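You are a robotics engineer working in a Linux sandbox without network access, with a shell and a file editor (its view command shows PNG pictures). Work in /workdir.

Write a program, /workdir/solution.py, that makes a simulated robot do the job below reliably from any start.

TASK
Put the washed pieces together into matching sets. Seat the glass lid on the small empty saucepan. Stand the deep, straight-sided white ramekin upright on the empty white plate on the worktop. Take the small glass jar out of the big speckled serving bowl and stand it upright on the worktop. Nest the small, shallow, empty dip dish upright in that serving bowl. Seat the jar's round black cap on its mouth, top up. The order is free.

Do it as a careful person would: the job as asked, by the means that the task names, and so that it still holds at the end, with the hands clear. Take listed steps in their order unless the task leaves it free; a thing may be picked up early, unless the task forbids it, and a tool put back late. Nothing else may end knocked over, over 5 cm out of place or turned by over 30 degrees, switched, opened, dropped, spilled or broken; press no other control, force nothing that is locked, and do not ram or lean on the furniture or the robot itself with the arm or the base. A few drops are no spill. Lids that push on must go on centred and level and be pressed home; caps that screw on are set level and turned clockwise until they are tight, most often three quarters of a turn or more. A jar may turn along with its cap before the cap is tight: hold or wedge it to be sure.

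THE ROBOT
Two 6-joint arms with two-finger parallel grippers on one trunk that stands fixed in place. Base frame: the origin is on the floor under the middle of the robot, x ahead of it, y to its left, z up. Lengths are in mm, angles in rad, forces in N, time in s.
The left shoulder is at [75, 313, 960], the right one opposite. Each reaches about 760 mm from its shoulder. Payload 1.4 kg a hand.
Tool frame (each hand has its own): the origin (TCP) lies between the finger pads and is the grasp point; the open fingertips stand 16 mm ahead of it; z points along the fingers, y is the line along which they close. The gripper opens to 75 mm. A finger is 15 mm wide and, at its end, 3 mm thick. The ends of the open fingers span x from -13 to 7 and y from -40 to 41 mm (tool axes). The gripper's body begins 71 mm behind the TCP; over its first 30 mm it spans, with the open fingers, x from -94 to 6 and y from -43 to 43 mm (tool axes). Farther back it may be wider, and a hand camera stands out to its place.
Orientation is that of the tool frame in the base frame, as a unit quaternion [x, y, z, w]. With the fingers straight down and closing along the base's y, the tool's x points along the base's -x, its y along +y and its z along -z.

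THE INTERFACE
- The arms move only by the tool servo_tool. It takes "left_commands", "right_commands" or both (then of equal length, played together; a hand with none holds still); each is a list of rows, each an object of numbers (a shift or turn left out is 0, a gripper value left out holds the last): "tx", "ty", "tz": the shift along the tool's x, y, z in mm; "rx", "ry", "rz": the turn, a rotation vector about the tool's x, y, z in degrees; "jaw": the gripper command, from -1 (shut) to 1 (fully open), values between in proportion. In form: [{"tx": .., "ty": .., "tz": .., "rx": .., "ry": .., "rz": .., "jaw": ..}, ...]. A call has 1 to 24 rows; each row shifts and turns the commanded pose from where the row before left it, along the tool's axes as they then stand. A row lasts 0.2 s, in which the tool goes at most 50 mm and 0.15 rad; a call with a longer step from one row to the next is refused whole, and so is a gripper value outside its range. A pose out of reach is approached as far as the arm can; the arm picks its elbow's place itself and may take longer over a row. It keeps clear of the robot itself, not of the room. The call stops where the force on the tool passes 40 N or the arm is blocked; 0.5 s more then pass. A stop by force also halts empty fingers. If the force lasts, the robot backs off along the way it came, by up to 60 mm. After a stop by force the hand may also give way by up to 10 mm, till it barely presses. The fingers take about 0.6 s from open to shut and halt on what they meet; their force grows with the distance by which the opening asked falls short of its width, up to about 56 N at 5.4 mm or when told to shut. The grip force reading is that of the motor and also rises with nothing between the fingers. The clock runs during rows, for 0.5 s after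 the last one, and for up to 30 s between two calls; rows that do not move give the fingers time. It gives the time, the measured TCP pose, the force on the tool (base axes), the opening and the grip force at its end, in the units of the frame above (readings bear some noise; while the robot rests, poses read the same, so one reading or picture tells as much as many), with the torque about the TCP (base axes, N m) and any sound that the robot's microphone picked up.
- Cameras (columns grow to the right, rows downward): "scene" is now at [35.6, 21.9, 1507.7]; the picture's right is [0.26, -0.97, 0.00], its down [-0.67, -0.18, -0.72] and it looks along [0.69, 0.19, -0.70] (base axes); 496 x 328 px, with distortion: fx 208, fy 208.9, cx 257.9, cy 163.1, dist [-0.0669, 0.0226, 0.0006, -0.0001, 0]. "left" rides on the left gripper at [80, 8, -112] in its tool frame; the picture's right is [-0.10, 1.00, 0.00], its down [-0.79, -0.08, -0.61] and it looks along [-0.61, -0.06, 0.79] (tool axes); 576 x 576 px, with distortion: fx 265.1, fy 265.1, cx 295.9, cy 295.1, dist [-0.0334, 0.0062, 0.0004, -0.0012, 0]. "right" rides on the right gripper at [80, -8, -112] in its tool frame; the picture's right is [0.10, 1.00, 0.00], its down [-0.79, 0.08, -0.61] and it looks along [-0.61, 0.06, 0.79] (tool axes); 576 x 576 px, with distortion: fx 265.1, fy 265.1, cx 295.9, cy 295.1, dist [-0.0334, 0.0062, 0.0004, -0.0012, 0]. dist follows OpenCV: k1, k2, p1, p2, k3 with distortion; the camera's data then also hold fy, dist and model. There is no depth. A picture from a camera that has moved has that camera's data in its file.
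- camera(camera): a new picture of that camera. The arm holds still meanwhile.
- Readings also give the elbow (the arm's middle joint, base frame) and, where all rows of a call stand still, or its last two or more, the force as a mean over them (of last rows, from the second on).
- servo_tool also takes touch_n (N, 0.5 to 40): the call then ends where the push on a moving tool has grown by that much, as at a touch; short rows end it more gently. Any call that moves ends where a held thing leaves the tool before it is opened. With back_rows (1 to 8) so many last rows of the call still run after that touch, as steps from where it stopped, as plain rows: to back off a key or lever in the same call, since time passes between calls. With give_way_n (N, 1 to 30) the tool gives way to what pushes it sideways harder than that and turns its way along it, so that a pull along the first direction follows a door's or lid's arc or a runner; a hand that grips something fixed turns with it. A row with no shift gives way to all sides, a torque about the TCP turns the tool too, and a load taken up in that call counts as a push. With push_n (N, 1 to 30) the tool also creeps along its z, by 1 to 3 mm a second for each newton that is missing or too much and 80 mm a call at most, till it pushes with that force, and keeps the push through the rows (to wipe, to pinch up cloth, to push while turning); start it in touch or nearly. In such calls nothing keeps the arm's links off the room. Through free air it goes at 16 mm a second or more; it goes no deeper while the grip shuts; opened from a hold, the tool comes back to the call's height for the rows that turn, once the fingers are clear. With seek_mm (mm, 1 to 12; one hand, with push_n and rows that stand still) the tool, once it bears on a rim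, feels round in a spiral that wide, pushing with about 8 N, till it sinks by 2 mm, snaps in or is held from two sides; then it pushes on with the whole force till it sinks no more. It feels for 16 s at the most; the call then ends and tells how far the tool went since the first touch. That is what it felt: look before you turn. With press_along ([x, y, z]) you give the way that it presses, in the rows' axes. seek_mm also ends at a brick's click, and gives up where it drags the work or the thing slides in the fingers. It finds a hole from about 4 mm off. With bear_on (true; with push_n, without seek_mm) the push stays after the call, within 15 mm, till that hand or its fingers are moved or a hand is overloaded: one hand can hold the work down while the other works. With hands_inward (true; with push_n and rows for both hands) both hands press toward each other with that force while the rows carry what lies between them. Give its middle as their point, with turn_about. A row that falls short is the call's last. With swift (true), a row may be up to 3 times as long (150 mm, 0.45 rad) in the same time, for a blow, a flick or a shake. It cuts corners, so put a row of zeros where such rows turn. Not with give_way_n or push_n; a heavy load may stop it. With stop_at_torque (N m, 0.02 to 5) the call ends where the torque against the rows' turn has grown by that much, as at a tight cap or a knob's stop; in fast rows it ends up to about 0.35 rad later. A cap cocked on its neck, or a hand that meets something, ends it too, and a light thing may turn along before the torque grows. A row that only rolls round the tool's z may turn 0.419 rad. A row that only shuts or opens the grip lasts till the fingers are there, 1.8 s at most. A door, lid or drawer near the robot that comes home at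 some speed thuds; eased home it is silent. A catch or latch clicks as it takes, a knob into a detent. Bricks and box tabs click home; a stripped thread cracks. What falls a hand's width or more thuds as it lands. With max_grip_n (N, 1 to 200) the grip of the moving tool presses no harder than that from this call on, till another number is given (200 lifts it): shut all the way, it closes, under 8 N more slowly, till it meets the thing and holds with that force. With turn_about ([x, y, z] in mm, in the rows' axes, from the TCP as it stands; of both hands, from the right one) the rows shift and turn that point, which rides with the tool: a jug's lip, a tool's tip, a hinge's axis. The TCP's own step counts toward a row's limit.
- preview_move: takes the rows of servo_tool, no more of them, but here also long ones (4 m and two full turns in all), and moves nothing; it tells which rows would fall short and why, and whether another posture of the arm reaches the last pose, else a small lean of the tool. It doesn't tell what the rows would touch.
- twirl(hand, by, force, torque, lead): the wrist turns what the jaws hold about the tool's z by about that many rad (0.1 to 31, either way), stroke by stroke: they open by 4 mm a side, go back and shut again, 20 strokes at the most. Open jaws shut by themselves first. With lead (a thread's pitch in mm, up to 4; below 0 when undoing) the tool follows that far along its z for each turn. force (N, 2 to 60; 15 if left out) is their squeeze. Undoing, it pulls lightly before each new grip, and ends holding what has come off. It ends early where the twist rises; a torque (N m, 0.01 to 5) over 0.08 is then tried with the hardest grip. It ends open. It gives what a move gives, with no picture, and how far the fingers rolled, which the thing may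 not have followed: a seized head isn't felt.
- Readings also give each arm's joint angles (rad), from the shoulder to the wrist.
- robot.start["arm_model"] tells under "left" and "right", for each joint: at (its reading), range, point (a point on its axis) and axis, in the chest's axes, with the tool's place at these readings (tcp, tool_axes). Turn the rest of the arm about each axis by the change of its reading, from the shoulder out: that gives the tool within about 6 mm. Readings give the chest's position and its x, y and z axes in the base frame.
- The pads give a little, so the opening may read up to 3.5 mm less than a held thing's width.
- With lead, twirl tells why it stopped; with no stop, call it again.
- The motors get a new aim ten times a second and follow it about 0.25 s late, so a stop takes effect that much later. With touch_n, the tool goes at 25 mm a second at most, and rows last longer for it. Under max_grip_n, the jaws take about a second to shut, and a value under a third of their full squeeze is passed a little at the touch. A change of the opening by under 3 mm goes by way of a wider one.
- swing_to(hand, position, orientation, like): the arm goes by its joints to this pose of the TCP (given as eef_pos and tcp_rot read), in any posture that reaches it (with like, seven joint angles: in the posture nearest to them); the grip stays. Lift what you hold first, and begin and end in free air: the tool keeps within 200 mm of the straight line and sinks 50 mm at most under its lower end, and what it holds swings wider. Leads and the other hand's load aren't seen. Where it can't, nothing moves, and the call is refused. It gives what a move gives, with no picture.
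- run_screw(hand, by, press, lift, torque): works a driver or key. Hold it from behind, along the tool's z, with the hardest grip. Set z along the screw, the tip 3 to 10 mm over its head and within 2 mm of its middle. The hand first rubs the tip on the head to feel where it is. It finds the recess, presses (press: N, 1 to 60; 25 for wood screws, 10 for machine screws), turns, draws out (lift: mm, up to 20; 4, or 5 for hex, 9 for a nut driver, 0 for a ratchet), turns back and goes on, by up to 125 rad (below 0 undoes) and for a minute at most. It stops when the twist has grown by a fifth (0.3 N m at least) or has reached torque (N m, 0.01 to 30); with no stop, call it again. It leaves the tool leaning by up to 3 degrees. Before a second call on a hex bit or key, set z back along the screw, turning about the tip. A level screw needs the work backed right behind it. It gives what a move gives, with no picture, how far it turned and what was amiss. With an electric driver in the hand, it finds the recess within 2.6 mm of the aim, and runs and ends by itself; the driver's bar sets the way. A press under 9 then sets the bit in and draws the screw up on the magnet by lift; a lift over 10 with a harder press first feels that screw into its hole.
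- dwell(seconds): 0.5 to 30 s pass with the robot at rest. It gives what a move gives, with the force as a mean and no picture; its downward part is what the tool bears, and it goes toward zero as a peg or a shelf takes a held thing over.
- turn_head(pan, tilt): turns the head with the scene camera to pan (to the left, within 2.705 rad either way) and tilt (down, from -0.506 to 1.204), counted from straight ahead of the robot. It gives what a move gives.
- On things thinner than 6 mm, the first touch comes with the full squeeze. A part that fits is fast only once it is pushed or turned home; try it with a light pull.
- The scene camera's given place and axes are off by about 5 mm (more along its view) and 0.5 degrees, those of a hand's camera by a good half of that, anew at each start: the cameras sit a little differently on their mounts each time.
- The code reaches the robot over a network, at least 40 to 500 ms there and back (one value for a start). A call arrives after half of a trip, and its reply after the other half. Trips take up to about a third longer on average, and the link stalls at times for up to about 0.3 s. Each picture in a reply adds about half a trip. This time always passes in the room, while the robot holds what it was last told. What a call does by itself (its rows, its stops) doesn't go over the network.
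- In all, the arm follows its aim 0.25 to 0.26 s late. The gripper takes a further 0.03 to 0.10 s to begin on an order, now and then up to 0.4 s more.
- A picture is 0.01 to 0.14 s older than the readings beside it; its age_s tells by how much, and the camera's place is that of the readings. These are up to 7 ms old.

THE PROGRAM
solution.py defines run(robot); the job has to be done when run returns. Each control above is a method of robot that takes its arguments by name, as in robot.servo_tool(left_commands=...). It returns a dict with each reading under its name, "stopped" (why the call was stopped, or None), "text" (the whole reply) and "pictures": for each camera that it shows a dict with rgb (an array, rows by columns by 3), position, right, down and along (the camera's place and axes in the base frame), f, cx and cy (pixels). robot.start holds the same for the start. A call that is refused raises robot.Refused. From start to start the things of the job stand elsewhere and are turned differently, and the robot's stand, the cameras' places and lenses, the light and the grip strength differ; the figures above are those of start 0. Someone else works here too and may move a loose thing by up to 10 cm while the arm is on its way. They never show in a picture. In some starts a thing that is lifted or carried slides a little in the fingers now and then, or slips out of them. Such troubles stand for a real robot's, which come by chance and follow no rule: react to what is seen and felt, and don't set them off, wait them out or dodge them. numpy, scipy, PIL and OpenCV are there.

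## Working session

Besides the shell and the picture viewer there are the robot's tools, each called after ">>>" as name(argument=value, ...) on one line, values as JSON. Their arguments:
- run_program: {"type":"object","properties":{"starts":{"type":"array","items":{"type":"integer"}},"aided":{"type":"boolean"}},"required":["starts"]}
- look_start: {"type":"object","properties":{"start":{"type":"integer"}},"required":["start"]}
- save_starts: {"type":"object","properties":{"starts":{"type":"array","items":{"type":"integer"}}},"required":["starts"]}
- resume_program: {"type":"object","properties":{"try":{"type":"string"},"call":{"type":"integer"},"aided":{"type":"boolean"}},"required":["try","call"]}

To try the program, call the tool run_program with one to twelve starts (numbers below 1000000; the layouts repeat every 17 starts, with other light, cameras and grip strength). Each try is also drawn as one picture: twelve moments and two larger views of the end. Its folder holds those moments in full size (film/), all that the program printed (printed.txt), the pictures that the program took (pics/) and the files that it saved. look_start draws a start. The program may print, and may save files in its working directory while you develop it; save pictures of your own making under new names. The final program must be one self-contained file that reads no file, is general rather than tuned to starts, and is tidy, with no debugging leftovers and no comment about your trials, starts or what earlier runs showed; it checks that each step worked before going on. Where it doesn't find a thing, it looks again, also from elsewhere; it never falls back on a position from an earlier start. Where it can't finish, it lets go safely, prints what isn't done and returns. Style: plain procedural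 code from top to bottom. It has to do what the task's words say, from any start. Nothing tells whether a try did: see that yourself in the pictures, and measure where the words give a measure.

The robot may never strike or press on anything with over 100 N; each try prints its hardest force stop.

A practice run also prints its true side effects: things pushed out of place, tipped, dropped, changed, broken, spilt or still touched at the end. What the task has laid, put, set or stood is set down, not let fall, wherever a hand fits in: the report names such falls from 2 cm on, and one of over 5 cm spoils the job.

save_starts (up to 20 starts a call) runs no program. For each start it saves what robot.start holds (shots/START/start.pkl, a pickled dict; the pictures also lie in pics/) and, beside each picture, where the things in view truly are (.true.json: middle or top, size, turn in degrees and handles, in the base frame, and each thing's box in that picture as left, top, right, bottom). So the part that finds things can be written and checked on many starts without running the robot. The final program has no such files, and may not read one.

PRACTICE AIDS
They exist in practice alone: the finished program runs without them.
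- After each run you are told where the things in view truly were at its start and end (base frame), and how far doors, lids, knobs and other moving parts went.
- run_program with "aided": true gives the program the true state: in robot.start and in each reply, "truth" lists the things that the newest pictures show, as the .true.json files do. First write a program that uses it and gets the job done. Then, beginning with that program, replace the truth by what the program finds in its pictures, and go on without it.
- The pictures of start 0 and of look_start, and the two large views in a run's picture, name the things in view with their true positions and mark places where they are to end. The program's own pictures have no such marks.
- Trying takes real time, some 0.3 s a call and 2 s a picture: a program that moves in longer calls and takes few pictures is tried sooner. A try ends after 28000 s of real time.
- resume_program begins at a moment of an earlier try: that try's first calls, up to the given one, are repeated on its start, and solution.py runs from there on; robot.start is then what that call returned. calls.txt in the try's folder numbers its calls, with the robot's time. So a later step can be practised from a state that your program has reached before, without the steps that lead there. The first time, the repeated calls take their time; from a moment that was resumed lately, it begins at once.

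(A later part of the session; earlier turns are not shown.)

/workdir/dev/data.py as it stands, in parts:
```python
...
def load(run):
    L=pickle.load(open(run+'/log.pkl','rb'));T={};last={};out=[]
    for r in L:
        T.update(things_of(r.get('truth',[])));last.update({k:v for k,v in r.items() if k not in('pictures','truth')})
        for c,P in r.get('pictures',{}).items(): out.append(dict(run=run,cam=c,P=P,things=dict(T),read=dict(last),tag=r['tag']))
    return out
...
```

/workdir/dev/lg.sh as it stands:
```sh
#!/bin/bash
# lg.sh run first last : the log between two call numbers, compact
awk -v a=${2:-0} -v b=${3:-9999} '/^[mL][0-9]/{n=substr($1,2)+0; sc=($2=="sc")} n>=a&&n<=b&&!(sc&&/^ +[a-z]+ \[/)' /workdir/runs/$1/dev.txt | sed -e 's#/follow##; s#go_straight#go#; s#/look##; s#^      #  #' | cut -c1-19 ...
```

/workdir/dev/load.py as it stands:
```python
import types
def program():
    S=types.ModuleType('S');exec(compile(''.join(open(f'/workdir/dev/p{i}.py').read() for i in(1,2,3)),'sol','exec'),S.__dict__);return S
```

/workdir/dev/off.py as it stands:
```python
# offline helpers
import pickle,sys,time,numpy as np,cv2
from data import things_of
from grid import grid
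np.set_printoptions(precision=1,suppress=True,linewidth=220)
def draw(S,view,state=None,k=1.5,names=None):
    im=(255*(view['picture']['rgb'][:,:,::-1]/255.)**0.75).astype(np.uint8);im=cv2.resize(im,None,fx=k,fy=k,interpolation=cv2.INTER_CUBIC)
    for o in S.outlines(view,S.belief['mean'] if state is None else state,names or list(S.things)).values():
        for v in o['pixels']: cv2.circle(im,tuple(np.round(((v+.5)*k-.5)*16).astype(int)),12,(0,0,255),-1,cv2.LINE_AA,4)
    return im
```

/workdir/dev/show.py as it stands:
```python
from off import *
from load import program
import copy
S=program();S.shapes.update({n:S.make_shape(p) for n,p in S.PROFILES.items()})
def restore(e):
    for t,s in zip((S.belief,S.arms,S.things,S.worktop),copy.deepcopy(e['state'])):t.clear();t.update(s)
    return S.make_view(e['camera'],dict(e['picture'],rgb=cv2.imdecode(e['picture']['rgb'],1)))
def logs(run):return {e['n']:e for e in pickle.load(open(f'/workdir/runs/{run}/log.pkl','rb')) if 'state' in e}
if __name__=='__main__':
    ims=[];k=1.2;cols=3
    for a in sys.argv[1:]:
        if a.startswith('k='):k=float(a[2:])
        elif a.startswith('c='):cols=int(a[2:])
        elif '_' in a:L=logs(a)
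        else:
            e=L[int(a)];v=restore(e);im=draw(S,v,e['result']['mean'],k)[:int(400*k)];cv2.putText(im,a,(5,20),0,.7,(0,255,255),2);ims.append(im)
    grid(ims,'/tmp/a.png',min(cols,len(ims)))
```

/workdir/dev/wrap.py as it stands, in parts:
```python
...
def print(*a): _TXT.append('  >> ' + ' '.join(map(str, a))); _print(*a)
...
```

```bash
cd /workdir/dev; export OMP_NUM_THREADS=1; python - <<'E'
import pickle,glob,numpy as np
for f in sorted(glob.glob('/workdir/runs/0*/log.pkl')):
    L=pickle.load(open(f,'rb'))
    last={};out=[]
    for e in L:
        if 'rep' not in e: continue
        for t in e['rep'].get('truth',[]):
            if 'centre' not in t: continue
            c=np.array(t['centre'],float)
            if t['name'] in last and np.linalg.norm(c-last[t['name']][0])>15 and abs(c[2]-last[t['name']][0][2])<2 and c[2]<960:
                out.append(f"{t['name']} {last[t['name']][1]}->{e['n']} {np.round(c-last[t['name']][0])}")
            last[t['name']]=(c,e['n'])
    if out:print(f[14:-8],len(L),out)
E
./lg.sh 016_start10 91 109 | grep -v -e settle | cut -c1-200; grep -E '^L(106|109|117|122|125) ' ../runs/016_start10/dev.txt | cut -d'|' -f3; python show.py k=1.0 016_start10 106 109 117 122 125 174
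```

```text
007_start1 29 ['butter pat 19->19 [ -2. -41.   0.]', 'butter pat 19->20 [ 2. 41.  0.]', 'butter pat 20->20 [ -2. -41.   0.]', 'butter pat 20->21 [ 2. 41.  0.]', 'butter pat 21->21 [ -2. -41.   0.]', 'butter pat 21->22 [ 2. 41.  0.]', 'butter pat 22->22 [ -2. -41.   0.]', 'butter pat 22->23 [ 2. 41.  0.]', 'butter pat 23->23 [ -2. -41.   0.]', 'butter pat 23->24 [ 2. 41.  0.]', 'butter pat 24->24 [ -2. -41.   0.]', 'butter pat 24->25 [ 2. 41.  0.]', 'butter pat 25->25 [ -2. -41.   0.]', 'butter pat 25->26 [ 2. 41.  0.]', 'butter pat 26->26 [ -2. -41.   0.]', 'butter pat 26->27 [ 2. 41.  0.]', 'butter pat 27->27 [ -2. -41.   0.]', 'butter pat 27->28 [ 2. 41.  0.]', 'butter pat 28->28 [ -2. -41.   0.]', 'butter pat 28->28 [37. 20.  0.]', 'butter pat 28->29 [-35.  21.   0.]', 'butter pat 29->29 [ -2. -41.   0.]', 'butter pat 29->29 [37. 20.  0.]']
007_start15 24 ['butter pat 17->17 [ -2. -41.   0.]', 'butter pat 17->18 [ 2. 41.  0.]', 'butter pat 18->18 [ -2. -41.   0.]', 'butter pat 18->19 [ 2. 41.  0.]', 'butter pat 19->19 [ -2. -41.   0.]', 'butter pat 19->20 [ 2. 41.  0.]', 'butter pat 20->20 [ -2. -41.   0.]', 'butter pat 20->21 [ 2. 41.  0.]', 'butter pat 21->21 [ -2. -41.   0.]', 'butter pat 21->22 [ 2. 41.  0.]', 'butter pat 22->22 [ -2. -41.   0.]', 'butter pat 22->23 [ 2. 41.  0.]', 'butter pat 23->23 [ -2. -41.   0.]', 'butter pat 23->24 [ 2. 41.  0.]', 'butter pat 24->24 [ -2. -41.   0.]']
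009_start1 96 ['butter pat 20->20 [ -2. -41.   0.]', 'butter pat 20->21 [ 2. 41.  0.]', 'butter pat 21->21 [ -2. -41.   0.]', 'butter pat 21->22 [ 2. 41.  0.]', 'butter pat 22->22 [ -2. -41.   0.]', 'butter pat 22->23 [ 2. 41.  0.]', 'butter pat 23->23 [ -2. -41.   0.]', 'butter pat 23->24 [ 2. 41.  0.]', 'butter pat 24->24 [ -2. -41.   0.]', 'butter pat 24->25 [ 2. 41.  0.]', 'butter pat 25->25 [ -2. -41.   0.]', 'butter pat 25->26 [ 2. 41.  0.]', 'butter pat 26->26 [ -2. -41.   0.]', 'butter pat 26->27 [ 2. 41.  0.]', 'butter pat 27->27 [ -2. -41.   0.]', 'butter pat 27->28 [ 2. 41.  0.]', 'butter pat 28->28 [ -2. -41.   0.]', 'butter pat 28->29 [ 2. 41.  0.]', 'butter pat 29->29 [ -2. -41.   0.]', 'butter pat 29->30 [ 2. 41.  0.]', 'butter pat 30->30 [ -2. -41.   0.]', 'butter pat 45->45 [ 2. 41.  0.]', 'butter pat 45->45 [ 35. -21.   0.]', 'butter pat 45->46 [-37. -20.   0.]', 'butter pat 46->46 [ 2. 41.  0.]', 'butter pat 46->46 [ 35. -21.   0.]', 'butter pat 46->47 [-37. -20.   0.]', 'butter pat 47->47 [ 2. 41.  0.]', 'butter pat 47->47 [ 35. -21.   0.]', 'butter pat 47->48 [-37. -20.   0.]', 'butter pat 48->48 [ 2. 41.  0.]', 'butter pat 48->48 [ 35. -21.   0.]', 'butter pat 48->49 [-37. -20.   0.]', 'butter pat 49->49 [ 2. 41.  0.]', 'butter pat 49->49 [ 35. -21.   0.]', 'butter pat 49->50 [-37. -20.   0.]', 'butter pat 50->50 [ 2. 41.  0.]', 'butter pat 50->50 [ 35. -21.   0.]', 'butter pat 50->51 [-37. -20.   0.]', 'butter pat 51->51 [ 2. 41.  0.]', 'butter pat 51->51 [ 35. -21.   0.]', 'butter pat 51->52 [-37. -20.   0.]', 'butter pat 52->52 [ 2. 41.  0.]', 'butter pat 52->52 [ 35. -21.   0.]', 'butter pat 52->53 [-37. -20.   0.]', 'butter pat 53->53 [ 2. 41.  0.]', 'butter pat 53->53 [ 35. -21.   0.]', 'butter pat 53->54 [-37. -20.   0.]', 'butter pat 54->54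 [ 2. 41.  0.]', 'butter pat 54->54 [ 35. -21.   0.]', 'butter pat 54->60 [-37. -20.   0.]', 'butter pat 60->60 [ 2. 41.  0.]', 'butter pat 60->60 [ 35. -21.   0.]', 'butter pat 60->61 [-37. -20.   0.]', 'butter pat 61->61 [ 2. 41.  0.]', 'butter pat 61->61 [ 35. -21.   0.]', 'butter pat 61->62 [-37. -20.   0.]', 'butter pat 62->62 [ 2. 41.  0.]', 'butter pat 62->62 [ 35. -21.   0.]', 'butter pat 62->63 [-37. -20.   0.]', 'butter pat 63->63 [ 2. 41.  0.]', 'butter pat 63->63 [ 35. -21.   0.]', 'butter pat 63->64 [-37. -20.   0.]', 'butter pat 64->64 [ 2. 41.  0.]', 'butter pat 64->64 [ 35. -21.   0.]', 'butter pat 64->65 [-37. -20.   0.]', 'butter pat 65->65 [ 2. 41.  0.]', 'butter pat 65->65 [ 35. -21.   0.]', 'butter pat 65->66 [-37. -20.   0.]', 'butter pat 66->66 [ 2. 41.  0.]', 'butter pat 66->66 [ 35. -21.   0.]', 'butter pat 66->67 [-37. -20.   0.]', 'butter pat 67->67 [ 2. 41.  0.]', 'butter pat 67->67 [ 35. -21.   0.]', 'butter pat 67->68 [-37. -20.   0.]', 'butter pat 68->68 [ 2. 41.  0.]', 'butter pat 68->68 [ 35. -21.   0.]', 'butter pat 68->91 [-37. -20.   0.]', 'butter pat 91->91 [ 2. 41.  0.]', 'butter pat 91->91 [ 35. -21.   0.]', 'butter pat 91->92 [-37. -20.   0.]', 'butter pat 92->92 [ 2. 41.  0.]', 'butter pat 92->92 [ 35. -21.   0.]', 'butter pat 92->93 [-37. -20.   0.]', 'butter pat 93->93 [ 2. 41.  0.]', 'butter pat 93->93 [ 35. -21.   0.]', 'butter pat 93->94 [-37. -20.   0.]', 'butter pat 94->94 [ 2. 41.  0.]', 'butter pat 94->94 [ 35. -21.   0.]', 'butter pat 94->95 [-37. -20.   0.]', 'butter pat 95->95 [ 2. 41.  0.]', 'butter pat 95->95 [ 35. -21.   0.]', 'butter pat 95->96 [-37. -20.   0.]', 'butter pat 96->96 [ 2. 41.  0.]', 'butter pat 96->96 [ 35. -21.   0.]']
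009_start15 112 ['butter pat 15->15 [ -2. -41.   0.]', 'butter pat 15->16 [ 2. 41.  0.]', 'butter pat 16->16 [ -2. -41.   0.]', 'butter pat 16->17 [ 2. 41.  0.]', 'butter pat 17->17 [ -2. -41.   0.]', 'butter pat 17->18 [ 2. 41.  0.]', 'butter pat 18->18 [ -2. -41.   0.]', 'butter pat 18->19 [ 2. 41.  0.]', 'butter pat 19->19 [ -2. -41.   0.]', 'butter pat 19->20 [ 2. 41.  0.]', 'butter pat 20->20 [ -2. -41.   0.]', 'butter pat 20->21 [ 2. 41.  0.]', 'butter pat 21->21 [ -2. -41.   0.]', 'butter pat 21->22 [ 2. 41.  0.]', 'butter pat 22->22 [ -2. -41.   0.]', 'butter pat 22->23 [ 2. 41.  0.]', 'butter pat 23->23 [ -2. -41.   0.]', 'butter pat 23->24 [ 2. 41.  0.]', 'butter pat 24->24 [ -2. -41.   0.]', 'butter pat 24->25 [ 2. 41.  0.]', 'butter pat 25->25 [ -2. -41.   0.]', 'butter pat 39->39 [ 2. 41.  0.]', 'butter pat 39->39 [ 35. -21.   0.]', 'butter pat 39->40 [-37. -20.   0.]', 'butter pat 40->40 [ 2. 41.  0.]', 'butter pat 40->40 [ 35. -21.   0.]', 'butter pat 40->41 [-37. -20.   0.]', 'butter pat 41->41 [ 2. 41.  0.]', 'butter pat 41->41 [ 35. -21.   0.]', 'butter pat 41->42 [-37. -20.   0.]', 'butter pat 42->42 [ 2. 41.  0.]', 'butter pat 42->42 [ 35. -21.   0.]', 'butter pat 42->43 [-37. -20.   0.]', 'butter pat 43->43 [ 2. 41.  0.]', 'butter pat 43->43 [ 35. -21.   0.]', 'butter pat 43->44 [-37. -20.   0.]', 'butter pat 44->44 [ 2. 41.  0.]', 'butter pat 44->44 [ 35. -21.   0.]', 'butter pat 44->45 [-37. -20.   0.]', 'butter pat 45->45 [ 2. 41.  0.]', 'butter pat 45->45 [ 35. -21.   0.]', 'butter pat 45->46 [-37. -20.   0.]', 'butter pat 46->46 [ 2. 41.  0.]', 'butter pat 46->46 [ 35. -21.   0.]', 'butter pat 46->47 [-37. -20.   0.]', 'butter pat 47->47 [ 2. 41.  0.]', 'butter pat 47->47 [ 35. -21.   0.]', 'butter pat 47->48 [-37. -20.   0.]', 'butter pat 48->48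 [ 2. 41.  0.]', 'butter pat 48->48 [ 35. -21.   0.]', 'butter pat 48->55 [-37. -20.   0.]', 'butter pat 55->55 [ 2. 41.  0.]', 'butter pat 55->55 [ 35. -21.   0.]', 'butter pat 55->56 [-37. -20.   0.]', 'butter pat 56->56 [ 2. 41.  0.]', 'butter pat 56->56 [ 35. -21.   0.]', 'butter pat 56->57 [-37. -20.   0.]', 'butter pat 57->57 [ 2. 41.  0.]', 'butter pat 57->57 [ 35. -21.   0.]', 'butter pat 57->58 [-37. -20.   0.]', 'butter pat 58->58 [ 2. 41.  0.]', 'butter pat 58->59 [ -2. -41.   0.]', 'butter pat 59->59 [ 2. 41.  0.]', 'butter pat 59->64 [ -2. -41.   0.]', 'butter pat 64->64 [ 2. 41.  0.]', 'butter pat 64->65 [ -2. -41.   0.]', 'butter pat 65->65 [ 2. 41.  0.]', 'butter pat 65->65 [ 35. -21.   0.]', 'butter pat 65->66 [-37. -20.   0.]', 'butter pat 66->66 [ 2. 41.  0.]', 'butter pat 66->66 [ 35. -21.   0.]', 'butter pat 66->67 [-37. -20.   0.]', 'butter pat 67->67 [ 2. 41.  0.]', 'butter pat 67->68 [ -2. -41.   0.]', 'butter pat 68->68 [ 2. 41.  0.]', 'butter pat 68->69 [ -2. -41.   0.]', 'butter pat 69->69 [ 2. 41.  0.]', 'butter pat 69->87 [ -2. -41.   0.]', 'butter pat 89->89 [ 2. 41.  0.]', 'butter pat 89->90 [ -2. -41.   0.]', 'butter pat 90->90 [ 2. 41.  0.]', 'butter pat 90->91 [ -2. -41.   0.]', 'butter pat 91->91 [ 2. 41.  0.]', 'butter pat 91->92 [ -2. -41.   0.]', 'butter pat 92->92 [ 2. 41.  0.]', 'butter pat 92->93 [ -2. -41.   0.]', 'butter pat 93->93 [ 2. 41.  0.]', 'butter pat 93->94 [ -2. -41.   0.]', 'butter pat 94->94 [ 2. 41.  0.]', 'butter pat 94->95 [ -2. -41.   0.]', 'butter pat 95->95 [ 2. 41.  0.]', 'butter pat 95->96 [ -2. -41.   0.]', 'butter pat 96->96 [ 2. 41.  0.]', 'butter pat 96->97 [ -2. -41.   0.]', 'butter pat 97->97 [ 2. 41.  0.]', 'butter pat 97->98 [ -2. -41.   0.]', 'butter pat 98->98 [ 2. 41.  0.]', 'butter pat 98->99 [ -2.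 -41.   0.]', 'butter pat 99->99 [ 2. 41.  0.]', 'butter pat 99->100 [ -2. -41.   0.]', 'butter pat 100->100 [ 2. 41.  0.]', 'butter pat 100->101 [ -2. -41.   0.]', 'butter pat 101->101 [ 2. 41.  0.]', 'butter pat 101->102 [ -2. -41.   0.]', 'butter pat 102->102 [ 2. 41.  0.]', 'butter pat 102->103 [ -2. -41.   0.]', 'butter pat 103->103 [ 2. 41.  0.]', 'butter pat 103->104 [ -2. -41.   0.]', 'butter pat 104->104 [ 2. 41.  0.]', 'butter pat 104->105 [ -2. -41.   0.]', 'butter pat 105->105 [ 2. 41.  0.]', 'butter pat 105->106 [ -2. -41.   0.]', 'butter pat 106->106 [ 2. 41.  0.]', 'butter pat 106->107 [ -2. -41.   0.]', 'butter pat 107->107 [ 2. 41.  0.]', 'butter pat 107->108 [ -2. -41.   0.]', 'butter pat 108->108 [ 2. 41.  0.]', 'butter pat 108->109 [ -2. -41.   0.]', 'butter pat 109->109 [ 2. 41.  0.]', 'butter pat 109->110 [ -2. -41.   0.]', 'butter pat 110->110 [ 2. 41.  0.]']
009_start3 91 ['butter pat 16->16 [ -2. -41.   0.]', 'butter pat 16->17 [ 2. 41.  0.]', 'butter pat 17->17 [ -2. -41.   0.]', 'butter pat 17->18 [ 2. 41.  0.]', 'butter pat 18->18 [ -2. -41.   0.]', 'butter pat 18->19 [ 2. 41.  0.]', 'butter pat 19->19 [ -2. -41.   0.]', 'butter pat 19->20 [ 2. 41.  0.]', 'butter pat 20->20 [ -2. -41.   0.]', 'butter pat 20->21 [ 2. 41.  0.]', 'butter pat 21->21 [ -2. -41.   0.]', 'butter pat 21->22 [ 2. 41.  0.]', 'butter pat 22->22 [ -2. -41.   0.]', 'butter pat 22->23 [ 2. 41.  0.]', 'butter pat 23->23 [ -2. -41.   0.]', 'butter pat 23->24 [ 2. 41.  0.]', 'butter pat 24->24 [ -2. -41.   0.]', 'butter pat 24->25 [ 2. 41.  0.]', 'butter pat 25->25 [ -2. -41.   0.]', 'butter pat 41->41 [ 2. 41.  0.]', 'butter pat 41->41 [ 35. -21.   0.]', 'butter pat 41->42 [-37. -20.   0.]', 'butter pat 42->42 [ 2. 41.  0.]', 'butter pat 42->42 [ 35. -21.   0.]', 'butter pat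 42->43 [-37. -20.   0.]', 'butter pat 43->43 [ 2. 41.  0.]', 'butter pat 43->43 [ 35. -21.   0.]', 'butter pat 43->44 [-37. -20.   0.]', 'butter pat 44->44 [ 2. 41.  0.]', 'butter pat 44->44 [ 35. -21.   0.]', 'butter pat 44->45 [-37. -20.   0.]', 'butter pat 45->45 [ 2. 41.  0.]', 'butter pat 45->45 [ 35. -21.   0.]', 'butter pat 45->46 [-37. -20.   0.]', 'butter pat 46->46 [ 2. 41.  0.]', 'butter pat 46->46 [ 35. -21.   0.]', 'butter pat 46->47 [-37. -20.   0.]', 'butter pat 47->47 [ 2. 41.  0.]', 'butter pat 47->47 [ 35. -21.   0.]', 'butter pat 47->48 [-37. -20.   0.]', 'butter pat 48->48 [ 2. 41.  0.]', 'butter pat 48->48 [ 35. -21.   0.]', 'butter pat 48->49 [-37. -20.   0.]', 'butter pat 49->49 [ 2. 41.  0.]', 'butter pat 49->49 [ 35. -21.   0.]', 'butter pat 49->50 [-37. -20.   0.]', 'butter pat 50->50 [ 2. 41.  0.]', 'butter pat 50->50 [ 35. -21.   0.]', 'butter pat 50->53 [-37. -20.   0.]', 'butter pat 55->55 [ 2. 41.  0.]', 'butter pat 55->55 [ 35. -21.   0.]', 'butter pat 55->56 [-37. -20.   0.]', 'butter pat 56->56 [ 2. 41.  0.]', 'butter pat 56->56 [ 35. -21.   0.]', 'butter pat 56->57 [-37. -20.   0.]', 'butter pat 57->57 [ 2. 41.  0.]', 'butter pat 57->57 [ 35. -21.   0.]', 'butter pat 57->58 [-37. -20.   0.]', 'butter pat 58->58 [ 2. 41.  0.]', 'butter pat 58->59 [ -2. -41.   0.]', 'butter pat 59->59 [ 2. 41.  0.]', 'butter pat 59->59 [ 35. -21.   0.]', 'butter pat 59->60 [-37. -20.   0.]', 'butter pat 60->60 [ 2. 41.  0.]', 'butter pat 60->61 [ -2. -41.   0.]', 'butter pat 61->61 [ 2. 41.  0.]', 'butter pat 61->61 [ 35. -21.   0.]', 'butter pat 61->62 [-37. -20.   0.]', 'butter pat 62->62 [ 2. 41.  0.]', 'butter pat 62->63 [ -2. -41.   0.]', 'butter pat 63->63 [ 2. 41.  0.]', 'butter pat 63->64 [ -2. -41.   0.]', 'butter pat 64->64 [ 2. 41.  0.]', 'butter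 pat 64->65 [ -2. -41.   0.]', 'butter pat 65->65 [ 2. 41.  0.]', 'butter pat 65->66 [ -2. -41.   0.]', 'butter pat 66->66 [ 2. 41.  0.]', 'butter pat 66->67 [ -2. -41.   0.]', 'butter pat 67->67 [ 2. 41.  0.]', 'butter pat 67->90 [ -2. -41.   0.]']
011_start0 176 ['butter pat 19->19 [ -2. -41.   0.]', 'butter pat 19->20 [ 2. 41.  0.]', 'butter pat 20->20 [ -2. -41.   0.]', 'butter pat 20->21 [ 2. 41.  0.]', 'butter pat 21->21 [ -2. -41.   0.]', 'butter pat 21->22 [ 2. 41.  0.]', 'butter pat 22->22 [ -2. -41.   0.]', 'butter pat 22->23 [ 2. 41.  0.]', 'butter pat 23->23 [ -2. -41.   0.]', 'butter pat 23->24 [ 2. 41.  0.]', 'butter pat 24->24 [ -2. -41.   0.]', 'butter pat 24->25 [ 2. 41.  0.]', 'butter pat 25->25 [ -2. -41.   0.]', 'butter pat 25->26 [ 2. 41.  0.]', 'butter pat 26->26 [ -2. -41.   0.]', 'butter pat 26->27 [ 2. 41.  0.]', 'butter pat 27->27 [ -2. -41.   0.]', 'butter pat 27->28 [ 2. 41.  0.]', 'butter pat 28->28 [ -2. -41.   0.]', 'butter pat 28->29 [ 2. 41.  0.]', 'butter pat 29->29 [ -2. -41.   0.]', 'butter pat 29->30 [ 2. 41.  0.]', 'butter pat 30->30 [ -2. -41.   0.]', 'butter pat 46->46 [ 2. 41.  0.]', 'butter pat 46->46 [ 35. -21.   0.]', 'butter pat 46->47 [-37. -20.   0.]', 'butter pat 47->47 [ 2. 41.  0.]', 'butter pat 47->47 [ 35. -21.   0.]', 'butter pat 47->48 [-37. -20.   0.]', 'butter pat 48->48 [ 2. 41.  0.]', 'butter pat 48->48 [ 35. -21.   0.]', 'butter pat 48->49 [-37. -20.   0.]', 'butter pat 49->49 [ 2. 41.  0.]', 'butter pat 49->49 [ 35. -21.   0.]', 'butter pat 49->50 [-37. -20.   0.]', 'butter pat 50->50 [ 2. 41.  0.]', 'butter pat 50->50 [ 35. -21.   0.]', 'butter pat 50->51 [-37. -20.   0.]', 'butter pat 51->51 [ 2. 41.  0.]', 'butter pat 51->51 [ 35. -21.   0.]', 'butter pat 51->52 [-37. -20.   0.]', 'butter pat 52->52 [ 2. 41.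  0.]', 'butter pat 52->52 [ 35. -21.   0.]', 'butter pat 52->53 [-37. -20.   0.]', 'butter pat 53->53 [ 2. 41.  0.]', 'butter pat 53->53 [ 35. -21.   0.]', 'butter pat 53->54 [-37. -20.   0.]', 'butter pat 54->54 [ 2. 41.  0.]', 'butter pat 54->54 [ 35. -21.   0.]', 'butter pat 54->55 [-37. -20.   0.]', 'butter pat 55->55 [ 2. 41.  0.]', 'butter pat 55->55 [ 35. -21.   0.]', 'butter pat 55->56 [-37. -20.   0.]', 'butter pat 56->56 [ 2. 41.  0.]', 'butter pat 56->56 [ 35. -21.   0.]', 'butter pat 56->57 [-37. -20.   0.]', 'butter pat 57->57 [ 2. 41.  0.]', 'butter pat 57->57 [ 35. -21.   0.]', 'butter pat 57->58 [-37. -20.   0.]', 'butter pat 58->58 [ 2. 41.  0.]', 'butter pat 58->58 [ 35. -21.   0.]', 'butter pat 58->59 [-37. -20.   0.]', 'butter pat 59->59 [ 2. 41.  0.]', 'butter pat 59->59 [ 35. -21.   0.]', 'butter pat 59->66 [-37. -20.   0.]', 'butter pat 66->66 [ 2. 41.  0.]', 'butter pat 66->67 [ -2. -41.   0.]', 'butter pat 67->67 [ 2. 41.  0.]', 'butter pat 67->67 [ 35. -21.   0.]', 'butter pat 67->68 [-37. -20.   0.]', 'butter pat 68->68 [ 2. 41.  0.]', 'butter pat 68->68 [ 35. -21.   0.]', 'butter pat 68->69 [-37. -20.   0.]', 'butter pat 69->69 [ 2. 41.  0.]', 'butter pat 69->69 [ 35. -21.   0.]', 'butter pat 69->70 [-37. -20.   0.]', 'butter pat 70->70 [ 2. 41.  0.]', 'butter pat 70->71 [ -2. -41.   0.]', 'butter pat 71->71 [ 2. 41.  0.]', 'butter pat 71->72 [ -2. -41.   0.]', 'butter pat 72->72 [ 2. 41.  0.]', 'butter pat 72->73 [ -2. -41.   0.]', 'butter pat 73->73 [ 2. 41.  0.]', 'butter pat 73->74 [ -2. -41.   0.]', 'butter pat 74->74 [ 2. 41.  0.]', 'butter pat 74->75 [ -2. -41.   0.]', 'butter pat 75->75 [ 2. 41.  0.]', 'butter pat 75->76 [ -2. -41.   0.]', 'butter pat 76->76 [ 2. 41.  0.]', 'butter pat 76->77 [ -2. -41.   0.]', 'butter pat 77->77 [ 2.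 41.  0.]', 'butter pat 77->78 [ -2. -41.   0.]', 'butter pat 78->78 [ 2. 41.  0.]', 'butter pat 78->79 [ -2. -41.   0.]', 'butter pat 79->79 [ 2. 41.  0.]', 'butter pat 79->84 [ -2. -41.   0.]', 'butter pat 85->85 [ 2. 41.  0.]', 'butter pat 85->86 [ -2. -41.   0.]', 'butter pat 86->86 [ 2. 41.  0.]', 'butter pat 86->87 [ -2. -41.   0.]', 'butter pat 87->87 [ 2. 41.  0.]', 'butter pat 87->88 [ -2. -41.   0.]', 'butter pat 88->88 [ 2. 41.  0.]', 'butter pat 88->89 [ -2. -41.   0.]', 'butter pat 89->89 [ 2. 41.  0.]', 'butter pat 89->90 [ -2. -41.   0.]', 'butter pat 90->90 [ 2. 41.  0.]', 'butter pat 90->91 [ -2. -41.   0.]', 'butter pat 91->91 [ 2. 41.  0.]', 'butter pat 91->92 [ -2. -41.   0.]', 'butter pat 92->92 [ 2. 41.  0.]', 'butter pat 92->93 [ -2. -41.   0.]', 'butter pat 93->93 [ 2. 41.  0.]', 'butter pat 93->94 [ -2. -41.   0.]', 'butter pat 94->94 [ 2. 41.  0.]', 'butter pat 94->95 [ -2. -41.   0.]', 'butter pat 124->124 [ 2. 41.  0.]', 'butter pat 124->125 [ -2. -41.   0.]', 'butter pat 125->125 [ 2. 41.  0.]', 'butter pat 125->126 [ -2. -41.   0.]', 'butter pat 126->126 [ 2. 41.  0.]', 'butter pat 126->127 [ -2. -41.   0.]', 'butter pat 127->127 [ 2. 41.  0.]', 'butter pat 127->128 [ -2. -41.   0.]', 'butter pat 128->128 [ 2. 41.  0.]', 'butter pat 128->129 [ -2. -41.   0.]', 'butter pat 129->129 [ 2. 41.  0.]', 'butter pat 129->130 [ -2. -41.   0.]', 'butter pat 130->130 [ 2. 41.  0.]', 'butter pat 130->131 [ -2. -41.   0.]', 'butter pat 131->131 [ 2. 41.  0.]', 'butter pat 131->132 [ -2. -41.   0.]', 'butter pat 132->132 [ 2. 41.  0.]', 'butter pat 132->133 [ -2. -41.   0.]', 'butter pat 133->133 [ 2. 41.  0.]', 'butter pat 133->134 [ -2. -41.   0.]', 'butter pat 134->134 [ 2. 41.  0.]', 'butter pat 134->135 [ -2. -41.   0.]']
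< truncated lines 7-12 >
... [ 2. 41.  0.]', 'butter pat 182->182 [ 35. -21.   0.]', 'butter pat 182->183 [-37. -20.   0.]', 'butter pat 183->183 [ 2. 41.  0.]', 'butter pat 183->183 [ 35. -21.   0.]', 'butter pat 183->184 [-37. -20.   0.]', 'butter pat 184->184 [ 2. 41.  0.]', 'butter pat 184->184 [ 35. -21.   0.]', 'butter pat 184->185 [-37. -20.   0.]', 'butter pat 185->185 [ 2. 41.  0.]', 'butter pat 185->185 [ 35. -21.   0.]', 'butter pat 185->186 [-37. -20.   0.]', 'butter pat 186->186 [ 2. 41.  0.]', 'butter pat 186->186 [ 35. -21.   0.]', 'butter pat 186->191 [-37. -20.   0.]', 'butter pat 191->191 [ 2. 41.  0.]', 'butter pat 191->192 [ -2. -41.   0.]', 'butter pat 192->192 [ 2. 41.  0.]', 'butter pat 192->192 [ 35. -21.   0.]', 'butter pat 192->193 [-37. -20.   0.]', 'butter pat 193->193 [ 2. 41.  0.]', 'butter pat 193->193 [ 35. -21.   0.]', 'butter pat 193->194 [-37. -20.   0.]', 'butter pat 194->194 [ 2. 41.  0.]', 'butter pat 194->194 [ 35. -21.   0.]', 'butter pat 194->195 [-37. -20.   0.]', 'butter pat 195->195 [ 2. 41.  0.]', 'butter pat 195->195 [ 35. -21.   0.]', 'butter pat 195->196 [-37. -20.   0.]', 'butter pat 196->196 [ 2. 41.  0.]', 'butter pat 196->196 [ 35. -21.   0.]', 'butter pat 196->197 [-37. -20.   0.]', 'butter pat 197->197 [ 2. 41.  0.]', 'butter pat 197->197 [ 35. -21.   0.]', 'butter pat 197->198 [-37. -20.   0.]', 'butter pat 198->198 [ 2. 41.  0.]', 'butter pat 198->198 [ 35. -21.   0.]', 'butter pat 198->199 [-37. -20.   0.]', 'butter pat 199->199 [ 2. 41.  0.]', 'butter pat 199->199 [ 35. -21.   0.]', 'butter pat 199->200 [-37. -20.   0.]', 'butter pat 200->200 [ 2. 41.  0.]', 'butter pat 200->200 [ 35. -21.   0.]', 'butter pat 200->201 [-37. -20.   0.]', 'butter pat 201->201 [ 2. 41.  0.]', 'butter pat 201->201 [ 35. -21.   0.]', 'butter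 pat 201->202 [-37. -20.   0.]', 'butter pat 202->202 [ 2. 41.  0.]', 'butter pat 202->202 [ 35. -21.   0.]', 'butter pat 202->203 [-37. -20.   0.]', 'butter pat 203->203 [ 2. 41.  0.]', 'butter pat 203->203 [ 35. -21.   0.]', 'butter pat 203->204 [-37. -20.   0.]', 'butter pat 204->204 [ 2. 41.  0.]', 'butter pat 204->204 [ 35. -21.   0.]', 'butter pat 204->205 [-37. -20.   0.]', 'butter pat 205->205 [ 2. 41.  0.]', 'butter pat 205->205 [ 35. -21.   0.]', 'butter pat 205->206 [-37. -20.   0.]', 'butter pat 206->206 [ 2. 41.  0.]', 'butter pat 206->206 [ 35. -21.   0.]', 'butter pat 206->207 [-37. -20.   0.]', 'butter pat 207->207 [ 2. 41.  0.]', 'butter pat 207->207 [ 35. -21.   0.]', 'butter pat 207->212 [-37. -20.   0.]', 'butter pat 212->212 [ 2. 41.  0.]', 'butter pat 212->213 [ -2. -41.   0.]', 'butter pat 213->213 [ 2. 41.  0.]', 'butter pat 213->213 [ 35. -21.   0.]', 'butter pat 213->214 [-37. -20.   0.]', 'butter pat 214->214 [ 2. 41.  0.]', 'butter pat 214->214 [ 35. -21.   0.]', 'butter pat 214->215 [-37. -20.   0.]', 'butter pat 215->215 [ 2. 41.  0.]', 'butter pat 215->215 [ 35. -21.   0.]', 'butter pat 215->216 [-37. -20.   0.]', 'butter pat 216->216 [ 2. 41.  0.]', 'butter pat 216->216 [ 35. -21.   0.]', 'butter pat 216->217 [-37. -20.   0.]', 'butter pat 217->217 [ 2. 41.  0.]', 'butter pat 217->217 [ 35. -21.   0.]', 'butter pat 217->218 [-37. -20.   0.]', 'butter pat 218->218 [ 2. 41.  0.]', 'butter pat 218->218 [ 35. -21.   0.]', 'butter pat 218->219 [-37. -20.   0.]', 'butter pat 219->219 [ 2. 41.  0.]', 'butter pat 219->219 [ 35. -21.   0.]', 'butter pat 219->220 [-37. -20.   0.]', 'butter pat 220->220 [ 2. 41.  0.]', 'butter pat 220->220 [ 35. -21.   0.]', 'butter pat 220->221 [-37. -20.   0.]', 'butter pat 253->253 [ 2. 41.  0.]', 'butter pat 253->254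 [ -2. -41.   0.]', 'butter pat 254->254 [ 2. 41.  0.]', 'butter pat 254->254 [ 35. -21.   0.]', 'butter pat 254->255 [-37. -20.   0.]', 'butter pat 255->255 [ 2. 41.  0.]', 'butter pat 255->255 [ 35. -21.   0.]', 'butter pat 255->256 [-37. -20.   0.]', 'butter pat 256->256 [ 2. 41.  0.]', 'butter pat 256->256 [ 35. -21.   0.]', 'butter pat 256->257 [-37. -20.   0.]', 'butter pat 257->257 [ 2. 41.  0.]', 'butter pat 257->257 [ 35. -21.   0.]', 'butter pat 257->258 [-37. -20.   0.]', 'butter pat 258->258 [ 2. 41.  0.]', 'butter pat 258->258 [ 35. -21.   0.]', 'butter pat 258->259 [-37. -20.   0.]', 'butter pat 259->259 [ 2. 41.  0.]', 'butter pat 259->259 [ 35. -21.   0.]', 'butter pat 259->260 [-37. -20.   0.]', 'butter pat 260->260 [ 2. 41.  0.]', 'butter pat 260->260 [ 35. -21.   0.]', 'butter pat 260->261 [-37. -20.   0.]', 'butter pat 261->261 [ 2. 41.  0.]', 'butter pat 261->261 [ 35. -21.   0.]', 'butter pat 261->262 [-37. -20.   0.]', 'butter pat 262->262 [ 2. 41.  0.]', 'butter pat 262->262 [ 35. -21.   0.]', 'butter pat 262->263 [-37. -20.   0.]', 'butter pat 263->263 [ 2. 41.  0.]', 'butter pat 263->263 [ 35. -21.   0.]', 'butter pat 263->264 [-37. -20.   0.]', 'butter pat 264->264 [ 2. 41.  0.]', 'butter pat 264->264 [ 35. -21.   0.]', 'butter pat 264->265 [-37. -20.   0.]', 'butter pat 265->265 [ 2. 41.  0.]', 'butter pat 265->265 [ 35. -21.   0.]', 'butter pat 265->266 [-37. -20.   0.]', 'butter pat 266->266 [ 2. 41.  0.]', 'green pesto jar 405->406 [-12. -12.   0.]', 'green pesto jar 450->451 [-26. -18.  -1.]']
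016_start6 230 ['butter pat 22->22 [ -2. -41.   0.]', 'butter pat 22->23 [ 2. 41.  0.]', 'butter pat 23->23 [ -2. -41.   0.]', 'butter pat 23->24 [ 2. 41.  0.]', 'butter pat 24->24 [ -2. -41.   0.]', 'butter pat 24->25 [ 2. 41.  0.]', 'butter pat 25->25 [ -2. -41.   0.]', 'butter pat 25->26 [ 2. 41.  0.]', 'butter pat 26->26 [ -2. -41.   0.]', 'butter pat 26->27 [ 2. 41.  0.]', 'butter pat 27->27 [ -2. -41.   0.]', 'butter pat 27->28 [ 2. 41.  0.]', 'butter pat 28->28 [ -2. -41.   0.]', 'butter pat 28->29 [ 2. 41.  0.]', 'butter pat 29->29 [ -2. -41.   0.]', 'butter pat 29->30 [ 2. 41.  0.]', 'butter pat 30->30 [ -2. -41.   0.]', 'butter pat 30->31 [ 2. 41.  0.]', 'butter pat 31->31 [ -2. -41.   0.]', 'butter pat 31->32 [ 2. 41.  0.]', 'butter pat 32->32 [ -2. -41.   0.]', 'butter pat 32->33 [ 2. 41.  0.]', 'butter pat 33->33 [ -2. -41.   0.]', 'butter pat 53->53 [ 2. 41.  0.]', 'butter pat 53->53 [ 35. -21.   0.]', 'butter pat 53->54 [-37. -20.   0.]', 'butter pat 54->54 [ 2. 41.  0.]', 'butter pat 54->54 [ 35. -21.   0.]', 'butter pat 54->55 [-37. -20.   0.]', 'butter pat 55->55 [ 2. 41.  0.]', 'butter pat 55->55 [ 35. -21.   0.]', 'butter pat 55->56 [-37. -20.   0.]', 'butter pat 56->56 [ 2. 41.  0.]', 'butter pat 56->56 [ 35. -21.   0.]', 'butter pat 56->57 [-37. -20.   0.]', 'butter pat 57->57 [ 2. 41.  0.]', 'butter pat 57->57 [ 35. -21.   0.]', 'butter pat 57->58 [-37. -20.   0.]', 'butter pat 58->58 [ 2. 41.  0.]', 'butter pat 58->58 [ 35. -21.   0.]', 'butter pat 58->59 [-37. -20.   0.]', 'butter pat 59->59 [ 2. 41.  0.]', 'butter pat 59->59 [ 35. -21.   0.]', 'butter pat 59->60 [-37. -20.   0.]', 'butter pat 60->60 [ 2. 41.  0.]', 'butter pat 60->60 [ 35. -21.   0.]', 'butter pat 60->61 [-37. -20.   0.]', 'butter pat 61->61 [ 2. 41.  0.]', 'butter pat 61->61 [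 35. -21.   0.]', 'butter pat 61->62 [-37. -20.   0.]', 'butter pat 62->62 [ 2. 41.  0.]', 'butter pat 62->62 [ 35. -21.   0.]', 'butter pat 62->63 [-37. -20.   0.]', 'butter pat 63->63 [ 2. 41.  0.]', 'butter pat 63->63 [ 35. -21.   0.]', 'butter pat 63->64 [-37. -20.   0.]', 'butter pat 64->64 [ 2. 41.  0.]', 'butter pat 64->64 [ 35. -21.   0.]', 'butter pat 64->65 [-37. -20.   0.]', 'butter pat 65->65 [ 2. 41.  0.]', 'butter pat 65->65 [ 35. -21.   0.]', 'butter pat 65->70 [-37. -20.   0.]', 'butter pat 72->72 [ 2. 41.  0.]', 'butter pat 72->72 [ 35. -21.   0.]', 'butter pat 72->73 [-37. -20.   0.]', 'butter pat 73->73 [ 2. 41.  0.]', 'butter pat 73->73 [ 35. -21.   0.]', 'butter pat 73->74 [-37. -20.   0.]', 'butter pat 74->74 [ 2. 41.  0.]', 'butter pat 74->74 [ 35. -21.   0.]', 'butter pat 74->75 [-37. -20.   0.]', 'butter pat 75->75 [ 2. 41.  0.]', 'butter pat 75->75 [ 35. -21.   0.]', 'butter pat 75->76 [-37. -20.   0.]', 'butter pat 76->76 [ 2. 41.  0.]', 'butter pat 76->76 [ 35. -21.   0.]', 'butter pat 76->77 [-37. -20.   0.]', 'butter pat 77->77 [ 2. 41.  0.]', 'butter pat 77->77 [ 35. -21.   0.]', 'butter pat 77->78 [-37. -20.   0.]', 'butter pat 78->78 [ 2. 41.  0.]', 'butter pat 78->78 [ 35. -21.   0.]', 'butter pat 78->79 [-37. -20.   0.]', 'butter pat 79->79 [ 2. 41.  0.]', 'butter pat 79->79 [ 35. -21.   0.]', 'butter pat 79->80 [-37. -20.   0.]', 'butter pat 80->80 [ 2. 41.  0.]', 'butter pat 80->80 [ 35. -21.   0.]', 'butter pat 80->81 [-37. -20.   0.]', 'butter pat 81->81 [ 2. 41.  0.]', 'butter pat 81->81 [ 35. -21.   0.]', 'butter pat 81->82 [-37. -20.   0.]', 'butter pat 82->82 [ 2. 41.  0.]', 'butter pat 82->83 [ -2. -41.   0.]', 'butter pat 83->83 [ 2. 41.  0.]', 'butter pat 83->84 [ -2. -41.   0.]', 'butter pat 84->84 [ 2. 41.  0.]', 'butter pat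 84->112 [ -2. -41.   0.]', 'butter pat 114->114 [ 2. 41.  0.]', 'butter pat 114->115 [ -2. -41.   0.]', 'butter pat 115->115 [ 2. 41.  0.]', 'butter pat 115->115 [ 35. -21.   0.]', 'butter pat 115->116 [-37. -20.   0.]', 'butter pat 116->116 [ 2. 41.  0.]', 'butter pat 116->116 [ 35. -21.   0.]', 'butter pat 116->117 [-37. -20.   0.]', 'butter pat 117->117 [ 2. 41.  0.]', 'butter pat 117->117 [ 35. -21.   0.]', 'butter pat 117->118 [-37. -20.   0.]', 'butter pat 118->118 [ 2. 41.  0.]', 'butter pat 118->118 [ 35. -21.   0.]', 'butter pat 118->119 [-37. -20.   0.]', 'butter pat 119->119 [ 2. 41.  0.]', 'butter pat 119->119 [ 35. -21.   0.]', 'butter pat 119->120 [-37. -20.   0.]', 'butter pat 120->120 [ 2. 41.  0.]', 'butter pat 120->120 [ 35. -21.   0.]', 'butter pat 120->121 [-37. -20.   0.]', 'butter pat 121->121 [ 2. 41.  0.]', 'butter pat 121->121 [ 35. -21.   0.]', 'butter pat 121->122 [-37. -20.   0.]', 'butter pat 122->122 [ 2. 41.  0.]', 'butter pat 122->122 [ 35. -21.   0.]', 'butter pat 122->123 [-37. -20.   0.]', 'butter pat 123->123 [ 2. 41.  0.]', 'butter pat 123->123 [ 35. -21.   0.]', 'butter pat 123->124 [-37. -20.   0.]', 'butter pat 124->124 [ 2. 41.  0.]']
L91 sc search/search_scene/search_scene d1/0.0 bow 0.72/88 pla 0.81/35 jar 0.47/29 cap 0.83/12 ram 0.62/60 dis 0.67/42 pan 0.65/78 lid 0.63/117
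  >> Setback: no hand can bring the lid to its place.
L92 sc search/search_scene/search_scene d0/0.0 bow 0.72/88 pla 0.81/35 jar 0.51/29 cap 0.83/12 ram 0.60/60 dis 0.69/42 pan 0.66/78 lid 0.62/116
m93 t213 r move/find_grasp/inspect/travel [268 -620 1209] short[1.5 3.1 -3.3] F[-2 3 -3] o74.9/0
m94 t216 r move/find_grasp/inspect/travel [451 -266 1184] short[0.1 -2.3 5.0] F[4 -1 4] o74.9/0
m95 t220 r move/find_grasp/inspect/travel [450 -262 1024] short[-0.3 1.5 1.2] F[3 -0 2] o74.9/0
L96 ri move/find_grasp/inspect/look d12/4.2 ram* 0.62/215 gain [1] | ramekin [480.0 -260.0 900.2] t0.0 err[1.0 -9.0 0.2] tt0
m97 t223 r move/pick_up/straddle/travel [468 -222 980] short[0.3 -1.2 -3.8] F[1 -0 1] o40.0/0
m98 t225 r move/pick_up/straddle/go [467 -220 972] short[-0.8 0.5 0.5] F[0 -0 2] o40.0/0
L99 ri move/pick_up/straddle/look d3/0.4 ram* 0.63/256 lid 0.43/168 gain [-4] | ramekin [479.3 -261.1 900.3] t0.0 err[0.3 -10.1 0.3] tt0
m100 t228 r move/pick_up/straddle/go [466 -221 939] short[-0.3 0.6 0.6] F[-0 -1 2] o40.0/0
L101 ri move/pick_up/straddle/look d1/0.3 pla 0.18/7 ram* 0.62/207 gain [1] | ramekin [478.8 -261.7 900.3] t0.0 err[-0.1 -10.7 0.3] tt0
m102 t231 r move/pick_up/pinch/set_fingers [467 -223 938] short[0.7 -0.4 0.0] F[-1 -2 2] o6.8/60
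m103 t233 r move/pick_up/go [466 -223 972] short[-1.8 0.6 -0.7] F[1 0 -5] o6.8/60
L104 ri move/pick_up/look d1/0.3 ram* 0.69/181 lid 0.43/168 gain [2] | ramekin [478.5 -260.1 934.9] t0.4 err[-1.5 -11.2 1.9] tt0
m105 t238 r move/set_down/travel [665 -177 984] short[-1.3 0.5 -3.8] F[-12 -3 -7] o6.8/60
L106 ri move/set_down/look d8/0.5 pla* 0.69/97 ram* 0.67/181 lid 0.36/42 gain [-11 -2] | ramekin [677.7 -210.0 939.3] t0.7 err[2.8 -8.3 -1.7] tt1 | plate [685.8 -212.9 899.9] t0.1 err[5.8 -7
m107 t241 r move/set_down/travel [659 -179 995] short[-0.1 -1.6 7.5] F[-3 -1 -4] o6.8/60
m108 t243 r move/set_down/go [670 -176 955] short[-0.1 0.4 -3.7] F[-4 -1 -2] o6.8/60
L109 ri move/set_down/look d2/0.2 pla* 0.36/101 ram* 0.69/181 pan 0.28/123 lid 0.17/17 gain [-0 11] MOVED | ramekin [686.7 -214.3 920.2] t0.4 err[-0.1 -9.3 -8.8] tt0 | plate [676.2 -222.8 89
 plate [685.8 -212.9 899.9] t0.1 err[5.8 -7.9 -0.1] tt0
 plate [676.2 -222.8 899.9] t0.0 err[-3.8 -17.9 -0.1] tt0
 plate [678.8 -219.4 899.9] t0.0 err[-1.2 -14.4 -0.1] tt0
 plate [678.9 -220.1 899.9] t0.0 err[-1.1 -15.1 -0.1] tt0
 plate [676.3 -221.7 899.8] t0.1 err[-3.7 -16.7 -0.2] tt0
```

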